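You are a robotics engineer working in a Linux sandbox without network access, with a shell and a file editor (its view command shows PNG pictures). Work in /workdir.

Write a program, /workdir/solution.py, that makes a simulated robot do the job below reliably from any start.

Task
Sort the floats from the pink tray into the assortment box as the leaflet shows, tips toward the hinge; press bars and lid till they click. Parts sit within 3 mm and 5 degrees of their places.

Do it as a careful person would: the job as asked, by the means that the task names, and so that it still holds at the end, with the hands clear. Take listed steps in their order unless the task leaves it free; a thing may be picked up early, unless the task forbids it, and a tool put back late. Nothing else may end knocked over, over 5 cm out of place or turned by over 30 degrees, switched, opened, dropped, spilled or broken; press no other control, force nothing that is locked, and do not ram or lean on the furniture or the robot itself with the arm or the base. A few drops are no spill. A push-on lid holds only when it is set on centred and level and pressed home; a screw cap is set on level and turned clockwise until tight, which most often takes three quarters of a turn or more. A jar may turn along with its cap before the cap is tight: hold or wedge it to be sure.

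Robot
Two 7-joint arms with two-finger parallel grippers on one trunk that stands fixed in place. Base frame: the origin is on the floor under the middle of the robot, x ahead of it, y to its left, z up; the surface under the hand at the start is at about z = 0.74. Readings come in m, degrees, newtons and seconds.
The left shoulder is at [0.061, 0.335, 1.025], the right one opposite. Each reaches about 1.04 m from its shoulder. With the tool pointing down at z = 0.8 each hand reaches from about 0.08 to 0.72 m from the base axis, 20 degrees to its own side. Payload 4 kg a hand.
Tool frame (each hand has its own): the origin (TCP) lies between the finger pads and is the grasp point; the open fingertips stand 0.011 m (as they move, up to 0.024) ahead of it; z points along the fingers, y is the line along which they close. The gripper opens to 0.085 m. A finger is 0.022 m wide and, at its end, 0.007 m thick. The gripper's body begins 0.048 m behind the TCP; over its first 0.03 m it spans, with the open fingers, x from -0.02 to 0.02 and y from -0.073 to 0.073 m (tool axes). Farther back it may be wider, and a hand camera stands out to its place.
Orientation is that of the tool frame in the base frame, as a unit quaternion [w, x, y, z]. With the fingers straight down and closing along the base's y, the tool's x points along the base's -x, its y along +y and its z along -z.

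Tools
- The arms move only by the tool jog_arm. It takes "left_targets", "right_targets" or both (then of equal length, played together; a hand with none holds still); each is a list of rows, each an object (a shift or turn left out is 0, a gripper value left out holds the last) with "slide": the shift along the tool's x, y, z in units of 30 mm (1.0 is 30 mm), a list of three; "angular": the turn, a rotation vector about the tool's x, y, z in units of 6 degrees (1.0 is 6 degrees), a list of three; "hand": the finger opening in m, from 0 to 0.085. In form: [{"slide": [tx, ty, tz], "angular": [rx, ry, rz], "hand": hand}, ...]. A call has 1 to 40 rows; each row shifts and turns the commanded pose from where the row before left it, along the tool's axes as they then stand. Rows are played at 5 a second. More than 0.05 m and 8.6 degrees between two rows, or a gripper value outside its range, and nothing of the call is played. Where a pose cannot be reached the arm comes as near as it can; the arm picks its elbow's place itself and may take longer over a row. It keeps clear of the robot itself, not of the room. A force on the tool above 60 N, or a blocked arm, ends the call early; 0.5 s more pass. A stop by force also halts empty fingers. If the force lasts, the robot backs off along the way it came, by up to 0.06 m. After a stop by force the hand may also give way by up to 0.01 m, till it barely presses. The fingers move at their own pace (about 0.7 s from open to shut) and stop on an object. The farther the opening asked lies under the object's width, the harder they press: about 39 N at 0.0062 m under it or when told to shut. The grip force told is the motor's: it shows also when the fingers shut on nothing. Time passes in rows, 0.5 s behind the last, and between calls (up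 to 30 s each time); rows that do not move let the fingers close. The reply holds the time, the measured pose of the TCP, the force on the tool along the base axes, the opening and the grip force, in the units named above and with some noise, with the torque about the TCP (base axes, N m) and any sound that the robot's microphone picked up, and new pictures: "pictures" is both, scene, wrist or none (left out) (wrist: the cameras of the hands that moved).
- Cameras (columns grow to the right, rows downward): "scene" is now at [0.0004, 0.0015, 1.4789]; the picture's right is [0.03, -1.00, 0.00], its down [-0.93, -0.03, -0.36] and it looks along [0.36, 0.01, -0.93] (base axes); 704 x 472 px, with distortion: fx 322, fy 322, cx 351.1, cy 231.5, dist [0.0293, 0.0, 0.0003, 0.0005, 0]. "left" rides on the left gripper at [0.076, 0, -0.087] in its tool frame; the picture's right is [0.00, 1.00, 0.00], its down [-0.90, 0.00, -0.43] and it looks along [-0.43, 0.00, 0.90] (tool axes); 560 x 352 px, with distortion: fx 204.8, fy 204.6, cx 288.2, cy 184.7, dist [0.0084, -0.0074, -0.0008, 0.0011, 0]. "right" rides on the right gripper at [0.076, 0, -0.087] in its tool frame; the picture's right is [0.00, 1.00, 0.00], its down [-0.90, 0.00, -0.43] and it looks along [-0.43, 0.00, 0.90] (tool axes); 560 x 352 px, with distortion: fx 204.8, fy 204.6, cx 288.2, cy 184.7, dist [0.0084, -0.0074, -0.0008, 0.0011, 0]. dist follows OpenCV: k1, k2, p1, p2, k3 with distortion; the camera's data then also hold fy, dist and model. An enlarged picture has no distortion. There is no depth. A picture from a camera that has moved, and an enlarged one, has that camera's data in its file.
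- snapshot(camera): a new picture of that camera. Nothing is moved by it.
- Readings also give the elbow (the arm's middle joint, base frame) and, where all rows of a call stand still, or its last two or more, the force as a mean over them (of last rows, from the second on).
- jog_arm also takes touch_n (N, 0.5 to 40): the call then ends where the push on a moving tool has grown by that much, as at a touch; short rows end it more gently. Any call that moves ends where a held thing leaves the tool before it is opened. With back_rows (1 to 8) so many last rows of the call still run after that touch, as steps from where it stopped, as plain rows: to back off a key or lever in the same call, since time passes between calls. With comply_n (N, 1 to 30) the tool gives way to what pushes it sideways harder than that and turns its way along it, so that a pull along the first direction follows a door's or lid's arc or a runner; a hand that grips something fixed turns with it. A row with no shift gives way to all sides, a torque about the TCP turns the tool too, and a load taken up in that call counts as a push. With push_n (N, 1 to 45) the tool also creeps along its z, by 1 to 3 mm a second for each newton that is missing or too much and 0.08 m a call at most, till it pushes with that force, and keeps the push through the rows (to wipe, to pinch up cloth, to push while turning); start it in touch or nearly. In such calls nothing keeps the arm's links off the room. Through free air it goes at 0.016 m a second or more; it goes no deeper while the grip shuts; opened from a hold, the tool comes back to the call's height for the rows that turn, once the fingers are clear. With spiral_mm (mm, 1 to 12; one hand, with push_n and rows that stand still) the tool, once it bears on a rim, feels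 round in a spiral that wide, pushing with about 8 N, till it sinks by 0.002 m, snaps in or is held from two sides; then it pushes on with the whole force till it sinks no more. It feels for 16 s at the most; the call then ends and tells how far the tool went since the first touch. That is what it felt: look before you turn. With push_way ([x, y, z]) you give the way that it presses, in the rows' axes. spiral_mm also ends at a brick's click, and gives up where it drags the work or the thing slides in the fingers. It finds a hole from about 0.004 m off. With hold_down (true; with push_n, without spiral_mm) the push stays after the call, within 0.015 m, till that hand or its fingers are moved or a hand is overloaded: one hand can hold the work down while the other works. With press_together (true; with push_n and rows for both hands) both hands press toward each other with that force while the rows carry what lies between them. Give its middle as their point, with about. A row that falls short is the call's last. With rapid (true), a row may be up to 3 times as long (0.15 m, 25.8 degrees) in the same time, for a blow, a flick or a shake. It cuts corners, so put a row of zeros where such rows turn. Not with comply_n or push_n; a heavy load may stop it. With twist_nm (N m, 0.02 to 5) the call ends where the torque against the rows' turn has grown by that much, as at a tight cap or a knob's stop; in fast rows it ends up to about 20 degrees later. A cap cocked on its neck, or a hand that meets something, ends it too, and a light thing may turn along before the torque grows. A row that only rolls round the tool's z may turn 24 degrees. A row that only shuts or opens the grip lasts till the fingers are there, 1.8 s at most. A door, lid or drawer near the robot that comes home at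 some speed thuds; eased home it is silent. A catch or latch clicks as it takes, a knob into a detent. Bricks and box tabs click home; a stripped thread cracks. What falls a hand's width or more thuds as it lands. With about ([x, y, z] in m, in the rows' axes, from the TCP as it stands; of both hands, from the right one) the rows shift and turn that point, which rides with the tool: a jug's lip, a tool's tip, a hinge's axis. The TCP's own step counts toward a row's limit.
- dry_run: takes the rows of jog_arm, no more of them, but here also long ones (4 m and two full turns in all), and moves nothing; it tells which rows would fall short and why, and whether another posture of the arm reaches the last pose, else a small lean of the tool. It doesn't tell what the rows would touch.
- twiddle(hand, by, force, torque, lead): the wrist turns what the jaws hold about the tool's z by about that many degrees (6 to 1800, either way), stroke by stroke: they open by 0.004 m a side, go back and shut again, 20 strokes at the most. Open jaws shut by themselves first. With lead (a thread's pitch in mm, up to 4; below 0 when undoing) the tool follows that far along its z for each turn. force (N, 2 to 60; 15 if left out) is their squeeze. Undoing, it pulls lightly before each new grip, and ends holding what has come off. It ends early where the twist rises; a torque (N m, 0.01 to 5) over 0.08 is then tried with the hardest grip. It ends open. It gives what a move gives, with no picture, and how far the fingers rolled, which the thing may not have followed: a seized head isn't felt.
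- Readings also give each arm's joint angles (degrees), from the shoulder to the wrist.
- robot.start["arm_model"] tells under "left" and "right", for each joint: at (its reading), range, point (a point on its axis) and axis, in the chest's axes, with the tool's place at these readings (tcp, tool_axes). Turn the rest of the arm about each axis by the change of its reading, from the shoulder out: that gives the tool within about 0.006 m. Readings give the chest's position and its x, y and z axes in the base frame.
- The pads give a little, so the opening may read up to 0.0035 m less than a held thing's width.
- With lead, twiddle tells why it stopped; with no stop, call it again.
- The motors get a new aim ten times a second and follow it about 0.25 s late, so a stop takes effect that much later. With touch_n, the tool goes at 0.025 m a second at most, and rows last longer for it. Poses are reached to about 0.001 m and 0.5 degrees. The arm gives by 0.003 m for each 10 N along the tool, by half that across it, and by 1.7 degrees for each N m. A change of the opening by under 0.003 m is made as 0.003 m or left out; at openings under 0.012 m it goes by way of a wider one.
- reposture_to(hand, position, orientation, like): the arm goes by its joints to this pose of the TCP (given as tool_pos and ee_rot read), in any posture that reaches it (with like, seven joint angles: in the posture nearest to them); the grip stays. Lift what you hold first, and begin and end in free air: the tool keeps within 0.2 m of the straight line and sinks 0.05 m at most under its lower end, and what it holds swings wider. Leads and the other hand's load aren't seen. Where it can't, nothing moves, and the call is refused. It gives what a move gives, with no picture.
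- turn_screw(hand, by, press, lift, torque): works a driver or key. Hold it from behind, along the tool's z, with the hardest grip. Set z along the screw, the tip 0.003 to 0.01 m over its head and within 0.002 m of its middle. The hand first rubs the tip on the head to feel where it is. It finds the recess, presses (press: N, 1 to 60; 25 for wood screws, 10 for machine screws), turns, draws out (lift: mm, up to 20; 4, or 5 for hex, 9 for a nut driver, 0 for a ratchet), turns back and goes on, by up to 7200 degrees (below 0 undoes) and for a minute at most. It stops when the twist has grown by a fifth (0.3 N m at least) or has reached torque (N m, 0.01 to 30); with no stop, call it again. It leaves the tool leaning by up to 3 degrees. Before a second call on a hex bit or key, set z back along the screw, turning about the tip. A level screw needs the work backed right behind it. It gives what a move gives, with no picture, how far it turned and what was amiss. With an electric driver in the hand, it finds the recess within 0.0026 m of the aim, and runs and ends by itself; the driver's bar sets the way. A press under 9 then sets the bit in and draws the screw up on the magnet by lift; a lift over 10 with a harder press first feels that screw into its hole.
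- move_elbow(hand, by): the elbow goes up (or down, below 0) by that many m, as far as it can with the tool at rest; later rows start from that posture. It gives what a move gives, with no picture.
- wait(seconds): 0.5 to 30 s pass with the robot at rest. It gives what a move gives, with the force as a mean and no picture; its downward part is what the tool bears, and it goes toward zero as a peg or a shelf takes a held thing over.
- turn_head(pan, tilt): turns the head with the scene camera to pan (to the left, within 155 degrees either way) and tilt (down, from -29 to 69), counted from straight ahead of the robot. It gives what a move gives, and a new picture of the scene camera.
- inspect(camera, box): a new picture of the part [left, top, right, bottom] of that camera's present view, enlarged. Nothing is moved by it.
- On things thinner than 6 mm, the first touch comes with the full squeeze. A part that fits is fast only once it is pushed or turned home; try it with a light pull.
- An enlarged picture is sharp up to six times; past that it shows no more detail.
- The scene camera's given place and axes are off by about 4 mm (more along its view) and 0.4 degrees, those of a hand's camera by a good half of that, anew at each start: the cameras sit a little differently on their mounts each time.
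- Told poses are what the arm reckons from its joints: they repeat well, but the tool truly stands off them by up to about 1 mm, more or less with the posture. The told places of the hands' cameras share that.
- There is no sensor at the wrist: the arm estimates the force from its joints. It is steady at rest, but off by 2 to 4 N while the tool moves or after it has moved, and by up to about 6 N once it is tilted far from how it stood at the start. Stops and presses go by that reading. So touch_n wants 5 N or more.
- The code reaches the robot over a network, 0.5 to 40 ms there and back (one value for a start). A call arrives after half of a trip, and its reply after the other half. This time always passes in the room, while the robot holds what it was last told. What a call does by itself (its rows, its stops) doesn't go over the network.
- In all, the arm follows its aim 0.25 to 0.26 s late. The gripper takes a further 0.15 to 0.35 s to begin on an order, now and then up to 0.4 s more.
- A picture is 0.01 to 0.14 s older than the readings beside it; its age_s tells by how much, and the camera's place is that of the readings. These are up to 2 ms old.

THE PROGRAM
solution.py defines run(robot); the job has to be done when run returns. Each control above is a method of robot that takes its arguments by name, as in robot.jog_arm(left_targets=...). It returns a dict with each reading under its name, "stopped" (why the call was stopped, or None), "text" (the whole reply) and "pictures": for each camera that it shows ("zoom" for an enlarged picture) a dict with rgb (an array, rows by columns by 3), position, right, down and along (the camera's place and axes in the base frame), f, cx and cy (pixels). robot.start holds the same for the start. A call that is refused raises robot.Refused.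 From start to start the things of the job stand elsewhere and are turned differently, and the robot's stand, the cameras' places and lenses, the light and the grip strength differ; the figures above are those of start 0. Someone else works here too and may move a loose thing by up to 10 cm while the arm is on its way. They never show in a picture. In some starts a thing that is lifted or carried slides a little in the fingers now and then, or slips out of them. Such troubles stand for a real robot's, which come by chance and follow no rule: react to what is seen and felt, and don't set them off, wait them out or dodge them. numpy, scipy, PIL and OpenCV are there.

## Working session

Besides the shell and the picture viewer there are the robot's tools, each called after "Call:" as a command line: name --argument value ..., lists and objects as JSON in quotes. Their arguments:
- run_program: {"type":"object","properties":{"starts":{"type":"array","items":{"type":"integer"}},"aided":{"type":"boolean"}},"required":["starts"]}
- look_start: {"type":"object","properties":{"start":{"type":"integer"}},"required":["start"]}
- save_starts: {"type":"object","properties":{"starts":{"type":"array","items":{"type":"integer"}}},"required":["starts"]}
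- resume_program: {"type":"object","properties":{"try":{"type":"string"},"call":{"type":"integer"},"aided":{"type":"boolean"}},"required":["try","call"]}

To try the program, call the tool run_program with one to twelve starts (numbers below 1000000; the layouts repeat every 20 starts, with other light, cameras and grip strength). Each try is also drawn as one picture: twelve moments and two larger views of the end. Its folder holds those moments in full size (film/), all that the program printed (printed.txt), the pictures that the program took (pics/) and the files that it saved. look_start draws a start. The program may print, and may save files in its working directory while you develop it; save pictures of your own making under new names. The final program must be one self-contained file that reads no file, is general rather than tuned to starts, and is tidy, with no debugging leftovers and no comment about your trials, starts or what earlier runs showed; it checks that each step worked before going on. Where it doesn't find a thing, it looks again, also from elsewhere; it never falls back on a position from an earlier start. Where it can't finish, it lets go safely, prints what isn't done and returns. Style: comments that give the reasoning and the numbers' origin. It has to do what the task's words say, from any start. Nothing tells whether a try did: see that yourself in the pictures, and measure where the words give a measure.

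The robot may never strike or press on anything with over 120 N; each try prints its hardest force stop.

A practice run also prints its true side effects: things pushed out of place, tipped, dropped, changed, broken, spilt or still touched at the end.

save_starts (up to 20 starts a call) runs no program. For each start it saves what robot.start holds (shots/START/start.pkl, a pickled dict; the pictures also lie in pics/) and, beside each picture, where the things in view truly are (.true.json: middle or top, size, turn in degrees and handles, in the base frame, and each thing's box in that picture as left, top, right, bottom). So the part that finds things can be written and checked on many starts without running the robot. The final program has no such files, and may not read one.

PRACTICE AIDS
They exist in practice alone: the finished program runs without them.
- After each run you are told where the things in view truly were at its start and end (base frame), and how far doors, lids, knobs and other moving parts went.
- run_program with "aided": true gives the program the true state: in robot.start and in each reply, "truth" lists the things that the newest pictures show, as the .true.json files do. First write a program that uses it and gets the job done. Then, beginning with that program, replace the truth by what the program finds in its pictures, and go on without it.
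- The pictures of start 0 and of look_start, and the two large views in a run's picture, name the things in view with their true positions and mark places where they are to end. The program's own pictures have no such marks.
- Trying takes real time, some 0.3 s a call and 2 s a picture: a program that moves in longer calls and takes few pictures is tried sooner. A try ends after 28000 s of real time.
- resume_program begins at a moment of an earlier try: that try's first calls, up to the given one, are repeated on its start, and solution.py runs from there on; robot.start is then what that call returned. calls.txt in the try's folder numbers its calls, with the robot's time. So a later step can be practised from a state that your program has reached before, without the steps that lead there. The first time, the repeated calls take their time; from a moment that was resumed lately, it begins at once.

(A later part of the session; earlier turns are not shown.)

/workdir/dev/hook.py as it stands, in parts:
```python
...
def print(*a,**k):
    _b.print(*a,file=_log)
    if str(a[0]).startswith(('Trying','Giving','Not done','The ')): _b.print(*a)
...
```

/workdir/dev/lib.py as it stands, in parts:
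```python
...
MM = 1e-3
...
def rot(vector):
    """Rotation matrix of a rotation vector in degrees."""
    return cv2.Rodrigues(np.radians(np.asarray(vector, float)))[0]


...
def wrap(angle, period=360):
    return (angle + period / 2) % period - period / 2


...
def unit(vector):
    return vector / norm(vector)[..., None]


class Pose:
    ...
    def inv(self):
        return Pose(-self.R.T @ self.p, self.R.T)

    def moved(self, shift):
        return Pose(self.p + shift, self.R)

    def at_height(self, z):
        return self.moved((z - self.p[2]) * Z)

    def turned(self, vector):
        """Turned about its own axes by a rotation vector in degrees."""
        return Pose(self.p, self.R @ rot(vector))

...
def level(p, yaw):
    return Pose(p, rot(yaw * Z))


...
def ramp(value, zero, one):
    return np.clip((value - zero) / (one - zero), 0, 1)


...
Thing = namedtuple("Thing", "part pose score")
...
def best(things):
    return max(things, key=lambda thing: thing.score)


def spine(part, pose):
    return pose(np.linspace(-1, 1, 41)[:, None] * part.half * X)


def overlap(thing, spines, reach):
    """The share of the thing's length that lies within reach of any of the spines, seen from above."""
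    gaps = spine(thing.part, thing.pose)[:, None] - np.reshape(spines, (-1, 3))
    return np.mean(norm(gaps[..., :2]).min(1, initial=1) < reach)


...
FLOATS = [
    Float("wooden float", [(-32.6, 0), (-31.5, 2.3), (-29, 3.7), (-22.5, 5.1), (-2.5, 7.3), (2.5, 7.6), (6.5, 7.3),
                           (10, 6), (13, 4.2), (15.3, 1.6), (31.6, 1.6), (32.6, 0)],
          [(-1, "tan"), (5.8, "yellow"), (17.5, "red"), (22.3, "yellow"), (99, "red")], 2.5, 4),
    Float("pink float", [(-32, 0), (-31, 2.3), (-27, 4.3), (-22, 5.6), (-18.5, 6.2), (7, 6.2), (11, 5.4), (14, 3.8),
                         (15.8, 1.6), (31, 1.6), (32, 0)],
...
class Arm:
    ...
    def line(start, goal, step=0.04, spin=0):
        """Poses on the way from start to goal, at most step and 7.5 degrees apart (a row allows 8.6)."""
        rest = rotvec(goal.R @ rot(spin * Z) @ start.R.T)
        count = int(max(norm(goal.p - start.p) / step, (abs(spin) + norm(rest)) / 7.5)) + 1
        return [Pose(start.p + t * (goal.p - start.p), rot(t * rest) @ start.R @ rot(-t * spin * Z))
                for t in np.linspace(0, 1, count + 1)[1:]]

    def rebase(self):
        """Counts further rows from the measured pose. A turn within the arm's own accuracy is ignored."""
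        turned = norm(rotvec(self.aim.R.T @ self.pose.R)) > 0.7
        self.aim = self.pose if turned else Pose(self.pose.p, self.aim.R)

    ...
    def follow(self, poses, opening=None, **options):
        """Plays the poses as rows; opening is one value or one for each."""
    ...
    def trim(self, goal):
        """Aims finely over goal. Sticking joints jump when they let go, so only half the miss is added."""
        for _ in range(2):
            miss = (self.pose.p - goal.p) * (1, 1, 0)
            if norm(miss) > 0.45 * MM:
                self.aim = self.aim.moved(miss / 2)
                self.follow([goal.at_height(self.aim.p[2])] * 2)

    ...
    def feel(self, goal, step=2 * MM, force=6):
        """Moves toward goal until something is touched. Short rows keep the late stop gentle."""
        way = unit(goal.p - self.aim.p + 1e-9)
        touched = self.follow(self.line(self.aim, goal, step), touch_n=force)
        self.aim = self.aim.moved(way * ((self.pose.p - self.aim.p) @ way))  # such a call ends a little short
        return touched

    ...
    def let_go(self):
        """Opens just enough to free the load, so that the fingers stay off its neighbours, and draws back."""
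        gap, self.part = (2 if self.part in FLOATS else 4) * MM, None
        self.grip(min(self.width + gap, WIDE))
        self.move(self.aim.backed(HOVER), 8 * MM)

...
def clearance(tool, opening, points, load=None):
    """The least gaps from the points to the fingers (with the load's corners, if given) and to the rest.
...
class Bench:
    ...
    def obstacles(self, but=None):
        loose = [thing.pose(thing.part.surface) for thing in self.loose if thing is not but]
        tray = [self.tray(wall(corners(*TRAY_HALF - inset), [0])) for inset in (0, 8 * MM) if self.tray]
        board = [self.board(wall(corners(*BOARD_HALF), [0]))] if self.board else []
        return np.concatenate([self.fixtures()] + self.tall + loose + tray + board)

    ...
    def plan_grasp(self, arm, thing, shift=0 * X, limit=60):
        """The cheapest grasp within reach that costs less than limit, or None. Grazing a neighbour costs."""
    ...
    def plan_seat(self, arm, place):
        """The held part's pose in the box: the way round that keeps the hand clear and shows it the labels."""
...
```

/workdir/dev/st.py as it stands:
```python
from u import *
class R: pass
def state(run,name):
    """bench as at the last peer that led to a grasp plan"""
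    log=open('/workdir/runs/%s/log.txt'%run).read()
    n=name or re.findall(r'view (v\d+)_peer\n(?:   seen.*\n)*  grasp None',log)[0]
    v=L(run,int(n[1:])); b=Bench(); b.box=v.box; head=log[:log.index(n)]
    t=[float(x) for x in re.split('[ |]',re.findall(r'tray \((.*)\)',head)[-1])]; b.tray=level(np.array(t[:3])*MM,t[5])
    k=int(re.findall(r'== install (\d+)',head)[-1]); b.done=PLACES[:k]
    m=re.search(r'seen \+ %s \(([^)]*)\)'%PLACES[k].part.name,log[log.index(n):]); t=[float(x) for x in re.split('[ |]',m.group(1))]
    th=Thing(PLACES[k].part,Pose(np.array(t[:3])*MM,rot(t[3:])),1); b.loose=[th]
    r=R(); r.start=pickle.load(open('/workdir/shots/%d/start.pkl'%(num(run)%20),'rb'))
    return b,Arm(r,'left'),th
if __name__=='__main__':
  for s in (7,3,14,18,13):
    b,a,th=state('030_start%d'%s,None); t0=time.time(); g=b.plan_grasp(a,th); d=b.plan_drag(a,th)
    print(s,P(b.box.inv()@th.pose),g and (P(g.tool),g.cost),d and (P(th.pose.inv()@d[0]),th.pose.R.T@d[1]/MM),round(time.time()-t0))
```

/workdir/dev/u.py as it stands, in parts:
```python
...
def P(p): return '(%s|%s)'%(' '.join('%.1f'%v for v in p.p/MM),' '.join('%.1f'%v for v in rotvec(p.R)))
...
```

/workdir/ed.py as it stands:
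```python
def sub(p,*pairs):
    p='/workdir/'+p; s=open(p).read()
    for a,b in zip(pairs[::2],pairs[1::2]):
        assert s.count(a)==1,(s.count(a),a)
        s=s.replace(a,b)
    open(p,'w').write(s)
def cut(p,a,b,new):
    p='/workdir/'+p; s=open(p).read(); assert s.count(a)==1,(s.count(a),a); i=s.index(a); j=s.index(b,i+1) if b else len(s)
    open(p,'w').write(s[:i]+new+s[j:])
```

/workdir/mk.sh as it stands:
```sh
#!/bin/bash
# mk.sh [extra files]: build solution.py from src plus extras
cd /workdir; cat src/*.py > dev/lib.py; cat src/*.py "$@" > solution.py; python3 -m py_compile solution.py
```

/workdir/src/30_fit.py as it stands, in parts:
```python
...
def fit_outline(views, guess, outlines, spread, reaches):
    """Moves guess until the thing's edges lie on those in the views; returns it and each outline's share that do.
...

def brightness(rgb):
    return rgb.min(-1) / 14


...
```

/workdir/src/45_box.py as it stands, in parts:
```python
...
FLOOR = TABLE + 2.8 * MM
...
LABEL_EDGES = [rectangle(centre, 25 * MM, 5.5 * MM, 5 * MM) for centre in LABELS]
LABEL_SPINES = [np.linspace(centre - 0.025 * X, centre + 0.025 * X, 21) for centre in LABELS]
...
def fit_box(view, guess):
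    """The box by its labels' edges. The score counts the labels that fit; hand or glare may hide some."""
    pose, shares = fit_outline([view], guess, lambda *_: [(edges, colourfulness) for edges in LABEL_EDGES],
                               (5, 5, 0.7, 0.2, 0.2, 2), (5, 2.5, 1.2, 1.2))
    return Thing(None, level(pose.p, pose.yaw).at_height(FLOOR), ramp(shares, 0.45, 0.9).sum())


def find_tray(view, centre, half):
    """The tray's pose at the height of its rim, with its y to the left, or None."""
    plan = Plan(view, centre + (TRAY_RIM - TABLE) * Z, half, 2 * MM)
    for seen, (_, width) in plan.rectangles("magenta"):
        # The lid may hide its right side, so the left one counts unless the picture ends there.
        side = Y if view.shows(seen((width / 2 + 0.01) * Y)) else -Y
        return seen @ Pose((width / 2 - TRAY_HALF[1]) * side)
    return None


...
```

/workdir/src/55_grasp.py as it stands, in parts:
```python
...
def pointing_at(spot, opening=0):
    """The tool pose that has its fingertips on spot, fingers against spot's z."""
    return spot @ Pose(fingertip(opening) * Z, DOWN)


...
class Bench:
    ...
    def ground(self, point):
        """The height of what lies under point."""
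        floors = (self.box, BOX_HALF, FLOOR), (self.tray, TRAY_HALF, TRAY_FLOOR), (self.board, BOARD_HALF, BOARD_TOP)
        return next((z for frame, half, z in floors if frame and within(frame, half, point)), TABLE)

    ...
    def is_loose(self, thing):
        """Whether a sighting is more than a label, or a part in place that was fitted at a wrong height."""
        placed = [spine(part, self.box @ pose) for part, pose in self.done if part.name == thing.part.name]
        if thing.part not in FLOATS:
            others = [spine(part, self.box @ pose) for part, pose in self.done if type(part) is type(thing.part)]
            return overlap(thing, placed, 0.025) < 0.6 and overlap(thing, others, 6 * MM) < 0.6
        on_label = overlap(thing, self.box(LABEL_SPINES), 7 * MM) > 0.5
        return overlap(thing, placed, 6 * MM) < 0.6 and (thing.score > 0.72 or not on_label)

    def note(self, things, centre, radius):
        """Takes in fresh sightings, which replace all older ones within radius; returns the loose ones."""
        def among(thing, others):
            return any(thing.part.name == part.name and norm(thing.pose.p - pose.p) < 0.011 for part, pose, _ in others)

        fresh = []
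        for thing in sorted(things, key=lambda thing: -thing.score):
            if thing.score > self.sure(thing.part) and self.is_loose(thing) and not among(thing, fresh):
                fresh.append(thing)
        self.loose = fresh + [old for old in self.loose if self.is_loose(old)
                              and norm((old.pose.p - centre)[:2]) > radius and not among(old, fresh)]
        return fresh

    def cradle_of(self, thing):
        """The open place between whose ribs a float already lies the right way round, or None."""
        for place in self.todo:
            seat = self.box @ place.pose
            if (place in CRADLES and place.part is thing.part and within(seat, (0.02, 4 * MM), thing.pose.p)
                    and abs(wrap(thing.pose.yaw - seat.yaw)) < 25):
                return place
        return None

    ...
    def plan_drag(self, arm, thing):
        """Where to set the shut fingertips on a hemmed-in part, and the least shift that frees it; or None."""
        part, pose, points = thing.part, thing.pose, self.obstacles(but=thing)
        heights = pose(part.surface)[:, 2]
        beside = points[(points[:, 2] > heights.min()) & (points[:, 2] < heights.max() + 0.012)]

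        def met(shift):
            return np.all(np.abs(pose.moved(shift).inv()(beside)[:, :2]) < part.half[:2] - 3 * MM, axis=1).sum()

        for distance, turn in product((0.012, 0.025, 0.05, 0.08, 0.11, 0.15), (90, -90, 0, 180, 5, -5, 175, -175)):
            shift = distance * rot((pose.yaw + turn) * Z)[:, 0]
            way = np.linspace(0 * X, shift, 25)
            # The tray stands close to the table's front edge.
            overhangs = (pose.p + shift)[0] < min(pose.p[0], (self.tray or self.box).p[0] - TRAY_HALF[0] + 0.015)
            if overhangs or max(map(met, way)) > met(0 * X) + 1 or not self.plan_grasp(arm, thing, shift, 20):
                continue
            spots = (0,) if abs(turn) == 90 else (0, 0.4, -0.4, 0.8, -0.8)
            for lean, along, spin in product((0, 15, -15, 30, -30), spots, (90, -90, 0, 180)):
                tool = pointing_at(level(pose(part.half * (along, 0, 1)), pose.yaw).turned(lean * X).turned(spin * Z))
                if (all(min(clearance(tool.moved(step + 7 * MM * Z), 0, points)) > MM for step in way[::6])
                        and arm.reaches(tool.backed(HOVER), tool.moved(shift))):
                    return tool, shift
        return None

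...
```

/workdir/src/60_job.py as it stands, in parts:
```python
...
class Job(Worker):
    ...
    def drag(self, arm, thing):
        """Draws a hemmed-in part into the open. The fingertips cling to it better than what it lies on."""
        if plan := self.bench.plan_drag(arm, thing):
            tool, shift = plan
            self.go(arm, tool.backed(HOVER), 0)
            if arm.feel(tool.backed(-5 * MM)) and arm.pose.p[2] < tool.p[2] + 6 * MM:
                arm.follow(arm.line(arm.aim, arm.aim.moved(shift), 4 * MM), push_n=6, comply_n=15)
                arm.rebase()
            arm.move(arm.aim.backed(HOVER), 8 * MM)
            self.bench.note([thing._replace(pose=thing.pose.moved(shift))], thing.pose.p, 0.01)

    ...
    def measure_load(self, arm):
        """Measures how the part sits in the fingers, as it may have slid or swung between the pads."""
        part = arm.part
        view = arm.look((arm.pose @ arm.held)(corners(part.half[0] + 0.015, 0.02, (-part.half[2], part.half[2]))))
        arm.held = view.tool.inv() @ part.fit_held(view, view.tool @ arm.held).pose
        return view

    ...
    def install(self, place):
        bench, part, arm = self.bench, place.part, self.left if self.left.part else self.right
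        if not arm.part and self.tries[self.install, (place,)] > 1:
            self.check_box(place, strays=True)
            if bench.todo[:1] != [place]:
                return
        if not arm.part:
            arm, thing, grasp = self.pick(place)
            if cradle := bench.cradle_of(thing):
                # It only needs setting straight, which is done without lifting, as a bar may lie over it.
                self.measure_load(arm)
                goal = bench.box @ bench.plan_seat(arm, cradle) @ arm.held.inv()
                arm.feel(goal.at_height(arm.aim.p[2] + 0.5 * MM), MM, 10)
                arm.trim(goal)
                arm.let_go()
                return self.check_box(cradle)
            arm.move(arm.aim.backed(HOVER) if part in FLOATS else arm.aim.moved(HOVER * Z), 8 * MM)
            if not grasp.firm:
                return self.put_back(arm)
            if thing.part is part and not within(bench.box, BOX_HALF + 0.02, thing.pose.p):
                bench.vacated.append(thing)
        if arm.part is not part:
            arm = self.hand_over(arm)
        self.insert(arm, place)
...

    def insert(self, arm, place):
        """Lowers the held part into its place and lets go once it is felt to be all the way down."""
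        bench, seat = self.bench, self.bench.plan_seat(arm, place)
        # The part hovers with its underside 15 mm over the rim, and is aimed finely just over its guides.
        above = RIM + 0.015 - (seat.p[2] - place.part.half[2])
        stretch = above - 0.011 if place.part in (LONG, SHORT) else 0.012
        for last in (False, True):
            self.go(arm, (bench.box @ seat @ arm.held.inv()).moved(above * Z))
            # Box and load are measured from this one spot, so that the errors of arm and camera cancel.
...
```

```bash
cd /workdir && cat > e.py <<'E'
from ed import *
sub('src/30_fit.py','''def brightness(rgb):''','''def richness(rgb):
    """Colourfulness for the shade, where a coloured thing is mainly darker than a white ground."""
    return (rgb.max(-1) - 1.4 * rgb.min(-1)) / 18


def brightness(rgb):''')
cut('src/45_box.py','''    pose, shares = fit_outline([view], guess, lambda''','''

def find_tray''','''    fits = [fit_outline([view], guess, lambda *_: [(edges, measure) for edges in LABEL_EDGES],
                        (5, 5, 0.7, 0.2, 0.2, 2), (5, 2.5, 1.2, 1.2)) for measure in (colourfulness, richness)]
    return best(Thing(None, level(pose.p, pose.yaw).at_height(FLOOR), ramp(shares, 0.45, 0.9).sum())
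                for pose, shares in fits)
''')
cut('src/55_grasp.py','''        placed = [spine(part, self.box @ pose) for part, pose in self.done if part.name''','''
    def note(self''','''        placed = [spine(part, self.box @ pose) for part, pose in self.done if type(part) is type(thing.part)]
        if overlap(thing, placed, 6 * MM) > 0.6:
            return False
        if thing.part in FLOATS:
            return thing.score > 0.72 or overlap(thing, self.box(LABEL_SPINES), 7 * MM) < 0.5
        alike = [spine(part, self.box @ pose) for part, pose in self.done if part.name == thing.part.name]
        return overlap(thing, alike, 0.025) < 0.6
''')
E
python3 e.py; ./mk.sh; grep -n "seen + lime" runs/030_start19/log.txt | tail -8 | cut -c1-120; grep -n "fit_box" runs/030_start19/log.txt | tail -1; grep -n "^== \|Trying\|FORCED" runs/030_start19/log.txt | cut -c1-90 | sed -n 20,62p
```

```text
3274:   seen + lime float (422.9 -55.2 750.2|3.6 -2.7 97.4) 0.87 err [-1.1 -0.2  0.2] 0
3280:   seen + lime float (397.0 26.0 750.0|1.3 -3.8 33.6) 0.57 err [-27.  81.   0.] -63
3281:   seen + lime float (368.1 16.0 750.0|1.3 -3.9 34.9) 0.54 err [-23.9  80.    0. ] -71
3304:   seen + lime float (422.6 -54.9 750.2|3.3 -3.0 96.1) 0.89 err [-1.4  0.1  0.2] -1
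3319:   seen + lime float (423.4 -54.4 750.1|3.3 -3.1 97.1) 0.92 err [-0.6  0.6  0.1] 0
3401:   seen + lime float (399.4 25.5 750.1|1.3 -3.8 33.9) 0.54 err [-23.6  80.5   0.1] -78
3403:   seen + lime float (363.6 13.6 750.1|0.4 -4.0 13.9) 0.51 err [-30.4  77.6   0.1] 88
4154:   seen + lime float (396.7 -63.9 750.0|3.5 -3.0 103.9) 0.78 err [0.7 0.1 0. ] -2
4557:  fit_box box (477.7 -24.2 742.8|0.0 0.0 19.2) 0.00 err [ 12.7 -30.2 -14.2] -1
1089:Trying again: there was no room to take the lime float.
1090:== install 10 lime float #434 real 951
1284:Trying again: no loose lime float is to be seen.
1285:== install 10 lime float #487 real 1091
1414:== install 11 orange float #528 real 1200
1458:== install 12 orange float #557 real 1241
1502:== install 13 orange float #585 real 1293
1572:== install 11 orange float #616 real 1350
1658:== install 12 orange float #635 real 1402
1780:== install 12 orange float #657 real 1455
1881:== install 13 orange float #683 real 1512
1947:== install 3 wooden float #687 real 1527
2065:== install 8 lime float #727 real 1603
2166:== install 12 orange float #753 real 1654
2253:== install 13 orange float #772 real 1699
2351:== install 14 keeper bar #794 real 1747
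2374:FORCED DROP keeper bar [ -98.3 -138.1   76.4]
2375:Trying again: forced drop.
2376:== install 14 keeper bar #811 real 1772
2485:== install 15 keeper bar #850 real 1853
2505:FORCED DROP keeper bar [-26.8 -79.9  76.9]
2506:Trying again: forced drop.
2507:== install 15 keeper bar #863 real 1872
2567:== install 9 lime float #871 real 1892
2694:== install 9 lime float #895 real 1952
2816:== install 9 lime float #919 real 2020
2919:== install 11 orange float #944 real 2083
3013:== install 15 keeper bar #962 real 2130
3079:== install 9 lime float #968 real 2145
3164:Trying again: the fingers have not caught the lime float.
3165:== install 9 lime float #985 real 2197
3254:Trying again: the fingers have not caught the lime float.
3255:== install 9 lime float #1005 real 2244
3350:== install 15 keeper bar #1026 real 2292
3465:== install 16 keeper bar #1065 real 2371
3562:== install 17 keeper bar #1121 real 2488
3585:FORCED DROP keeper bar [ 31.9 -79.7  76.7]
3586:Trying again: forced drop.
3587:== install 17 keeper bar #1138 real 2520
3676:Trying again: the box is not where it seemed to be.
3677:== install 17 keeper bar #1168 real 2577
3762:Trying again: the box is not where it seemed to be.
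3763:== install 17 keeper bar #1195 real 2625
```

```bash
cd /workdir && cat > e.py <<'E'
from ed import *
sub('src/55_grasp.py','''        if thing.part in FLOATS:
            return thing.score > 0.72 or overlap(thing, self.box(LABEL_SPINES), 7 * MM) < 0.5
''','''        if thing.part in FLOATS:
            on_label, across = overlap(thing, self.box(LABEL_SPINES), 7 * MM) > 0.5, overlap(thing, placed, 3 * MM) > 0
            return thing.score > max(0.72 * on_label, 0.62 * across)
''','''"""Whether a sighting is more than a label, or a part in place that was fitted at a wrong height."""''',
'''"""Whether a sighting is more than a likeness that a label or the parts in place give."""''')
E
python3 e.py; ./mk.sh; sed -n 2567,2830p runs/030_start19/log.txt | grep -v "seen\|  view\|fit_box\|chk [wpo]" | cut -c1-150 | head -60
```

```text
== install 9 lime float #871 real 1892
 - check_box 9 lime float #871 real 1892
   jog#872 r 3  t1539 [394.3  57.6 873.7] y-75 w24.1 g0 F [-0.1 -2.1  0.4] j [  61   37   21 -111]  
   chk lime float (-0.7 0.5 0.0|0.0 0.0 -1.4) 0.92 true (-0.0 0.0 0.1|-0.0 4.0 -0.3)
   chk lime float (3.0 -0.1 0.0|0.0 -0.0 -4.7) 0.42 true (13.6 1.9 -0.9|0.1 4.0 3.7)
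   chk lime float (-0.9 0.8 0.0|0.0 -0.0 2.6) 0.83 true (-0.2 1.9 0.1|0.1 4.0 2.7)
   jog#874 r 5  t1545 [506.5  88.2 872.5] y-75 w24.1 g0 F [-0.1 -1.4  0. ] j [  52   50   20 -107]  
   jog#876 r 28  t1555 [ 399.7 -548.9 1062.3] y120 w24.1 g0 F [ 0.  -0.1  0.4] j [-32  13   0 152]  
   jog#877 r 2  t1556 [ 399.7 -548.8 1062.4] y120 w24.1 g0 F [ 0.  -0.1  0.4] j [-32  13   0 152]  
   jog#878 r 2  t1557 [ 399.6 -549.8 1060.3] y120 w24.1 g0 F [ 0.1 -3.1  0.4] j [-32  13   0 153]  
   jog#879 l 21  t1561 [411.7 -18.9 873.3] y18 w18.7 g0 F [-1.1 -1.1  1.4] j [ 61  36  26 -47]  
   jog#880 l 2  t1562 [413.4 -20.6 881.2] y18 w18.7 g0 F [-0.2 -1.5  0.8] j [ 61  36  26 -47]  
  grasp ('(-6.1 -0.0 20.5|-0.0 -176.0 -0.0)', 25, True, 0.0)
   jog#882 l 15  t1567 [416.3 -27.7 805.7] y-73 w25.6 g0 F [ 0.3 -0.1  0.9] j [45 42  0 28]  
  fit pick lime float (413.7 -20.5 750.5|1.8 -1.3 108.9) 0.86 d (0.3 -0.1 0.4|0.0 2.1 1.4) err [-0.3  0.5  0.5] -0
  fit pick lime float (413.5 -20.1 749.9|3.8 -2.7 108.8) 0.88 d (0.4 0.1 0.0|0.0 -0.0 -0.1) err [-0.5  0.9 -0.1] -0
   jog#884 l 12 {'touch_n': 6} t1570 [416.1 -27.2 770.9] y-71 w25.6 g0 F [-0.3 -0.1  1.9] j [45 45  1 27]  
   jog#885 l 1  t1571 [416.5 -27.7 772.7] y-71 w13.3 g21 F [-0.8 -0.5  4.6] j [45 45  1 27]  
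   jog#886 l 1  t1572 [416.5 -27.6 772.7] y-71 w13.3 g21 F [-0.7 -0.4  4.8] j [45 45  1 27]  
  load (-8.1 0.2 22.7|-1.0 175.6 -0.3) change (-0.1 0.2 -0.0|0.0 0.1 -0.5)
   jog#888 l 15 {'touch_n': 10} t1575 [422.2 -40.4 772.4] y-74 w13.3 g21 F [-1.8  0.4  5.6] j [45 46  0 28]  
   jog#889 l 1  t1577 [422.  -40.2 772.4] y-74 w15.1 g0 F [-1.5 -0.6  1.4] j [45 46  0 28]  
   jog#890 l 5  t1578 [422.1 -40.7 806.3] y-74 w15.1 g0 F [ 1.4 -1.1  1.2] j [45 43  0 28]  
 - check_box 9 lime float #890 real 1942
   jog#891 l 1  t1579 [421.6 -40.4 813.6] y-74 w15.1 g0 F [ 0.5 -0.1  1. ] j [45 42  0 27]  
   jog#892 l 5  t1581 [394.   57.5 871.9] y-74 w15.1 g0 F [ 0.  -0.1  2. ] j [38 28 -1 34]  
   chk lime float (-0.9 0.5 0.0|-0.0 -0.0 -1.3) 0.86 true (-0.3 0.6 0.1|-0.0 4.0 -0.5)
   chk lime float (7.7 -0.3 0.0|0.0 0.0 0.7) 0.80 true (8.0 0.4 -0.5|0.0 4.0 0.5)
   chk lime float (-1.1 1.2 0.0|-0.0 -0.0 1.9) 0.91 true (-0.1 0.9 0.1|0.1 4.0 2.4)
   jog#894 l 5  t1587 [506.7  83.7 871.8] y-73 w15.1 g0 F [0.8 0.4 2.7] j [28 36 -1 44]  
== install 9 lime float #895 real 1952
 - check_box 9 lime float #895 real 1952
   jog#896 l 5  t1589 [395.   50.3 872.3] y-73 w15.1 g0 F [ 1.3 -0.6  1.2] j [39 28  0 33]  
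   chk lime float (-0.8 0.6 0.0|-0.0 0.0 -1.0) 0.77 true (-0.3 0.5 0.1|-0.0 4.0 -0.5)
   chk lime float (7.8 -0.2 0.0|-0.0 -0.0 0.3) 0.78 true (8.0 0.4 -0.5|0.0 4.0 0.5)
   chk lime float (-1.2 1.3 0.0|0.0 0.0 2.2) 0.87 true (-0.1 0.9 0.1|0.1 4.0 2.5)
   jog#898 l 5  t1594 [506.8  83.9 872.3] y-73 w15.1 g0 F [-0.8 -1.   1.2] j [28 36  0 44]  
   jog#900 l 14  t1601 [419.5 -32.8 879.6] y16 w15.1 g0 F [-0.9 -1.   0.9] j [ 59  37  23 -47]  
  grasp ('(-6.1 -0.0 20.5|-0.0 -176.0 -0.0)', 16, True, 2.7)
   jog#902 l 14  t1605 [422.3 -40.1 804. ] y-73 w15.1 g0 F [-0.9  0.3  2.4] j [44 43 -1 27]  
  fit pick lime float (420.2 -32.5 750.6|2.6 -1.8 107.0) 0.91 d (0.2 -0.1 0.6|0.0 1.3 0.6) err [0.2 0.5 0.6] 0
  fit pick lime float (420.2 -32.0 750.0|3.7 -2.8 107.4) 0.91 d (0.5 -0.2 0.0|0.0 -0.0 0.4) err [ 0.2  1.  -0. ] 0
   jog#904 l 12 {'touch_n': 6} t1608 [422.1 -38.8 771.9] y-72 w15.1 g0 F [-0.7  1.4  6.1] j [44 46 -1 26]  
   jog#905 l 1  t1610 [422.4 -38.9 772. ] y-72 w13.3 g19 F [-1.   1.7  7.9] j [44 46 -1 26]  
   jog#906 l 1  t1611 [422.4 -39.  772. ] y-72 w13.3 g18 F [-1.   1.6  7.9] j [44 46 -1 26]  
  load (-7.1 0.0 22.0|-1.5 175.6 0.1) change (-0.4 0.0 0.0|-0.0 -0.2 -0.8)
   jog#908 l 8 {'touch_n': 10} t1613 [424.4 -45.7 772.2] y-72 w13.3 g18 F [-1.   2.7  6.2] j [45 47 -1 26]  
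   jog#909 l 2  t1614 [424.  -48.3 772.2] y-72 w13.3 g19 F [-0.8  0.4  5.3] j [45 47 -1 26]  
   jog#910 l 2  t1615 [424.  -48.3 772.2] y-72 w13.3 g19 F [-0.8 -1.1  5.1] j [44 47 -1 26]  
   jog#911 l 1  t1616 [423.9 -48.1 772.3] y-72 w15.5 g0 F [-0.3 -0.6  1.1] j [45 47 -1 26]  
   jog#912 l 5  t1618 [424.3 -47.6 806. ] y-72 w15.1 g0 F [-0.7  0.2  0.6] j [44 43 -1 25]  
   jog#913 l 2  t1619 [423.9 -47.1 805.5] y-72 w15.1 g0 F [-0.8  0.4  0.8] j [44 43 -1 25]  
   jog#914 l 2  t1620 [423.9 -47.2 807.6] y-72 w15.1 g0 F [-0.6 -0.3  1. ] j [44 43 -1 25]  
 - check_box 9 lime float #914 real 2010
   jog#915 l 1  t1620 [423.5 -47.3 814. ] y-72 w15.1 g0 F [-0.3  0.2  0.1] j [44 43 -1 25]  
   jog#916 l 5  t1622 [394.2  49.8 872.4] y-73 w15.1 g0 F [-0.1 -2.   0.8] j [37 28 -2 31]  
   chk lime float (-1.0 0.3 0.0|0.0 0.0 -0.4) 0.76 true (-0.7 1.1 0.1|-0.0 4.0 -0.9)
   chk lime float (3.0 -0.7 -0.0|0.0 -0.0 -0.3) 0.89 true (4.0 -0.2 -0.2|0.0 4.0 0.1)
   chk lime float (-1.1 1.0 -0.0|-0.0 0.0 1.9) 0.89 true (0.1 1.2 0.1|0.1 4.0 2.1)
   jog#918 l 5  t1628 [504.9  79.  872.3] y-73 w15.1 g0 F [ 0.2 -0.1  0.9] j [27 37 -2 42]  
```

```bash
cd /workdir && cat > e.py <<'E'
from ed import *
sub('src/60_job.py','''                # It only needs setting straight, which is done without lifting, as a bar may lie over it.
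                self.measure_load(arm)
                goal = bench.box @ bench.plan_seat(arm, cradle) @ arm.held.inv()
                arm.feel(goal.at_height(arm.aim.p[2] + 0.5 * MM), MM, 10)
                arm.trim(goal)
                arm.let_go()
                return''','''                self.set_straight(arm, cradle)
                return''','''    def insert(self, arm, place):''','''    def set_straight(self, arm, place):
        """Shifts a float in its cradle. As a bar may lie over it, it is lifted only enough not to drag the box."""
        self.measure_load(arm)
        goal = self.bench.box @ self.bench.plan_seat(arm, place) @ arm.held.inv()
        lifted = arm.aim.at_height(arm.pose.p[2] + 1.5 * MM)
        arm.follow([lifted])
        arm.feel(goal.at_height(lifted.p[2]), MM, 10)
        arm.trim(goal)
        arm.feel(arm.aim.at_height(goal.p[2]), MM)
        arm.let_go()

    def insert(self, arm, place):''')
E
python3 e.py; ./mk.sh; cd dev; python3 st.py
```

```text
7 (-107.9 34.8 7.5|-3.6 -2.8 -99.1) None None 0
3 (-157.5 48.7 7.7|3.0 -3.2 85.2) None ('(1.7 0.0 31.5|-125.3 -125.3 4.4)', array([ 0.  , 80.  , -0.06])) 0
14 (-33.4 -7.8 6.4|0.0 0.0 2.6) None None 0
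18 (-128.2 66.0 7.6|3.5 -2.9 101.1) None None 0
13 (-35.0 -25.1 7.3|4.1 -2.7 117.8) ('(6.3 5.6 21.5|-3.9 -147.1 18.4)', np.float64(42.886645650760414)) ('(1.7 -0.1 30.6|-125.1 -125.2 4.3)', array([-11.97,  -0.  ,   0.85])) 0
```

```bash
cd /workdir && cat > e.py <<'E'
from ed import *
sub('src/55_grasp.py','''            for lean, along, spin in product((0, 15, -15, 30, -30), spots, (90, -90, 0, 180)):
                tool = pointing_at(level(pose(part.half * (along, 0, 1)), pose.yaw).turned(lean * X).turned(spin * Z))
''','''            for aside, lean, along, spin in product((0, 6, -6), (0, 15, -15, 30, -30), spots, (90, -90, 0, 180)):
                top = level(pose(part.half * (along, 0, 1) + aside * MM * Y), pose.yaw)
                tool = pointing_at(top.turned(lean * X).turned(spin * Z))
''','''abs(wrap(thing.pose.yaw - seat.yaw)) < 25''','''abs(wrap(thing.pose.yaw - seat.yaw)) < 30''')
sub('src/60_job.py','''                arm.follow(arm.line(arm.aim, arm.aim.moved(shift), 4 * MM), push_n=6, comply_n=15)
                arm.rebase()
''','''                # A float rolls out from under the fingertips, so it gets a short stroke that eases off.
                rolls = thing.part in FLOATS
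                shift = 0.02 * unit(shift) + 3 * MM * Z if rolls else shift
                pressing = {} if rolls else {"push_n": 6, "comply_n": 15}
                arm.follow(arm.line(arm.aim, arm.aim.moved(shift), 4 * MM), **pressing)
                arm.rebase()
''')
E
python3 e.py; ./mk.sh; cd dev; python3 st.py; cat nofloat.py
```

```text
7 (-107.9 34.8 7.5|-3.6 -2.8 -99.1) None None 0
3 (-157.5 48.7 7.7|3.0 -3.2 85.2) None ('(1.7 0.0 31.5|-125.3 -125.3 4.4)', array([ 0.  , 80.  , -0.06])) 0
14 (-33.4 -7.8 6.4|0.0 0.0 2.6) None None 0
18 (-128.2 66.0 7.6|3.5 -2.9 101.1) None None 0
13 (-35.0 -25.1 7.3|4.1 -2.7 117.8) ('(6.3 5.6 21.5|-3.9 -147.1 18.4)', np.float64(42.886645650760414)) ('(1.7 -0.1 30.6|-125.1 -125.2 4.3)', array([-11.97,  -0.  ,   0.85])) 0

PLACES[:]=PLACES[:3]+KEEPERS
```

```bash
cd /workdir && grep -n "rolls\|aside" src/*.py | head; cd dev && cat > st2.py <<'E'
from st import *
for s in (7,14,18):
    b,a,th=state('030_start%d'%s,None); part,pose=th.part,th.pose; points=b.obstacles(but=th)
    print(s,part.name,'tray',P(b.box.inv()@b.tray))
    heights = pose(part.surface)[:, 2]
    beside = points[(points[:, 2] > heights.min()) & (points[:, 2] < heights.max() + 0.012)]
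    met=lambda shift: np.all(np.abs(pose.moved(shift).inv()(beside)[:, :2]) < part.half[:2] - 3 * MM, axis=1).sum()
    for d,t in product((.012,.025,.05),(90,-90,0,180)):
        shift = d * rot((pose.yaw + t) * Z)[:, 0]; g=b.plan_grasp(a,th,shift,60)
        if g: print('  ',d,t,max(map(met,np.linspace(0*X,shift,25))),round(g.cost),[round(min(clearance(pointing_at(level(pose(part.half*(0,0,1)+k*MM*Y),pose.yaw).turned(90*Z)).moved(7*MM*Z),0,points))/MM,1) for k in (0,6,-6)])
E
python3 st2.py
```

```text
src/55_grasp.py:168:            for aside, lean, along, spin in product((0, 6, -6), (0, 15, -15, 30, -30), spots, (90, -90, 0, 180)):
src/55_grasp.py:169:                top = level(pose(part.half * (along, 0, 1) + aside * MM * Y), pose.yaw)
src/60_job.py:357:                # A float rolls out from under the fingertips, so it gets a short stroke that eases off.
src/60_job.py:358:                rolls = thing.part in FLOATS
src/60_job.py:359:                shift = 0.02 * unit(shift) + 3 * MM * Z if rolls else shift
src/60_job.py:360:                pressing = {} if rolls else {"push_n": 6, "comply_n": 15}
7 wooden float tray (-280.1 62.8 12.2|0.0 0.0 84.1)
   0.05 -90 28 58 [np.float64(-1.8), np.float64(3.6), np.float64(-3.6)]
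14 pink float tray (-291.9 63.2 12.2|0.0 0.0 88.7)
   0.012 -90 4 25 [np.float64(-2.1), np.float64(-2.2), np.float64(1.1)]
   0.025 90 28 51 [np.float64(-2.1), np.float64(-2.2), np.float64(1.1)]
   0.025 -90 9 0 [np.float64(-2.1), np.float64(-2.2), np.float64(1.1)]
   0.05 90 28 41 [np.float64(-2.1), np.float64(-2.2), np.float64(1.1)]
   0.05 -90 9 0 [np.float64(-2.1), np.float64(-2.2), np.float64(1.1)]
18 wooden float tray (-288.8 80.3 12.2|0.0 0.0 89.2)
   0.012 90 0 32 [np.float64(-0.8), np.float64(3.7), np.float64(-2.9)]
   0.05 90 17 27 [np.float64(-0.8), np.float64(3.7), np.float64(-2.9)]
```

```bash
cd /workdir && cat > e.py <<'E'
from ed import *
sub('src/55_grasp.py','''            if overhangs or max(map(met, way)) > met(0 * X) + 1 or not self.plan_grasp(arm, thing, shift, 20):
''','''            blocked = max(map(met, way)) > met(0 * X) + 1
            if overhangs or blocked or not self.plan_grasp(arm, thing, shift, 40 if part in FLOATS else 20):
''')
E
python3 e.py; ./mk.sh dev/hook.py; cp -r src old/src_1530
```

```text
(no output)
```

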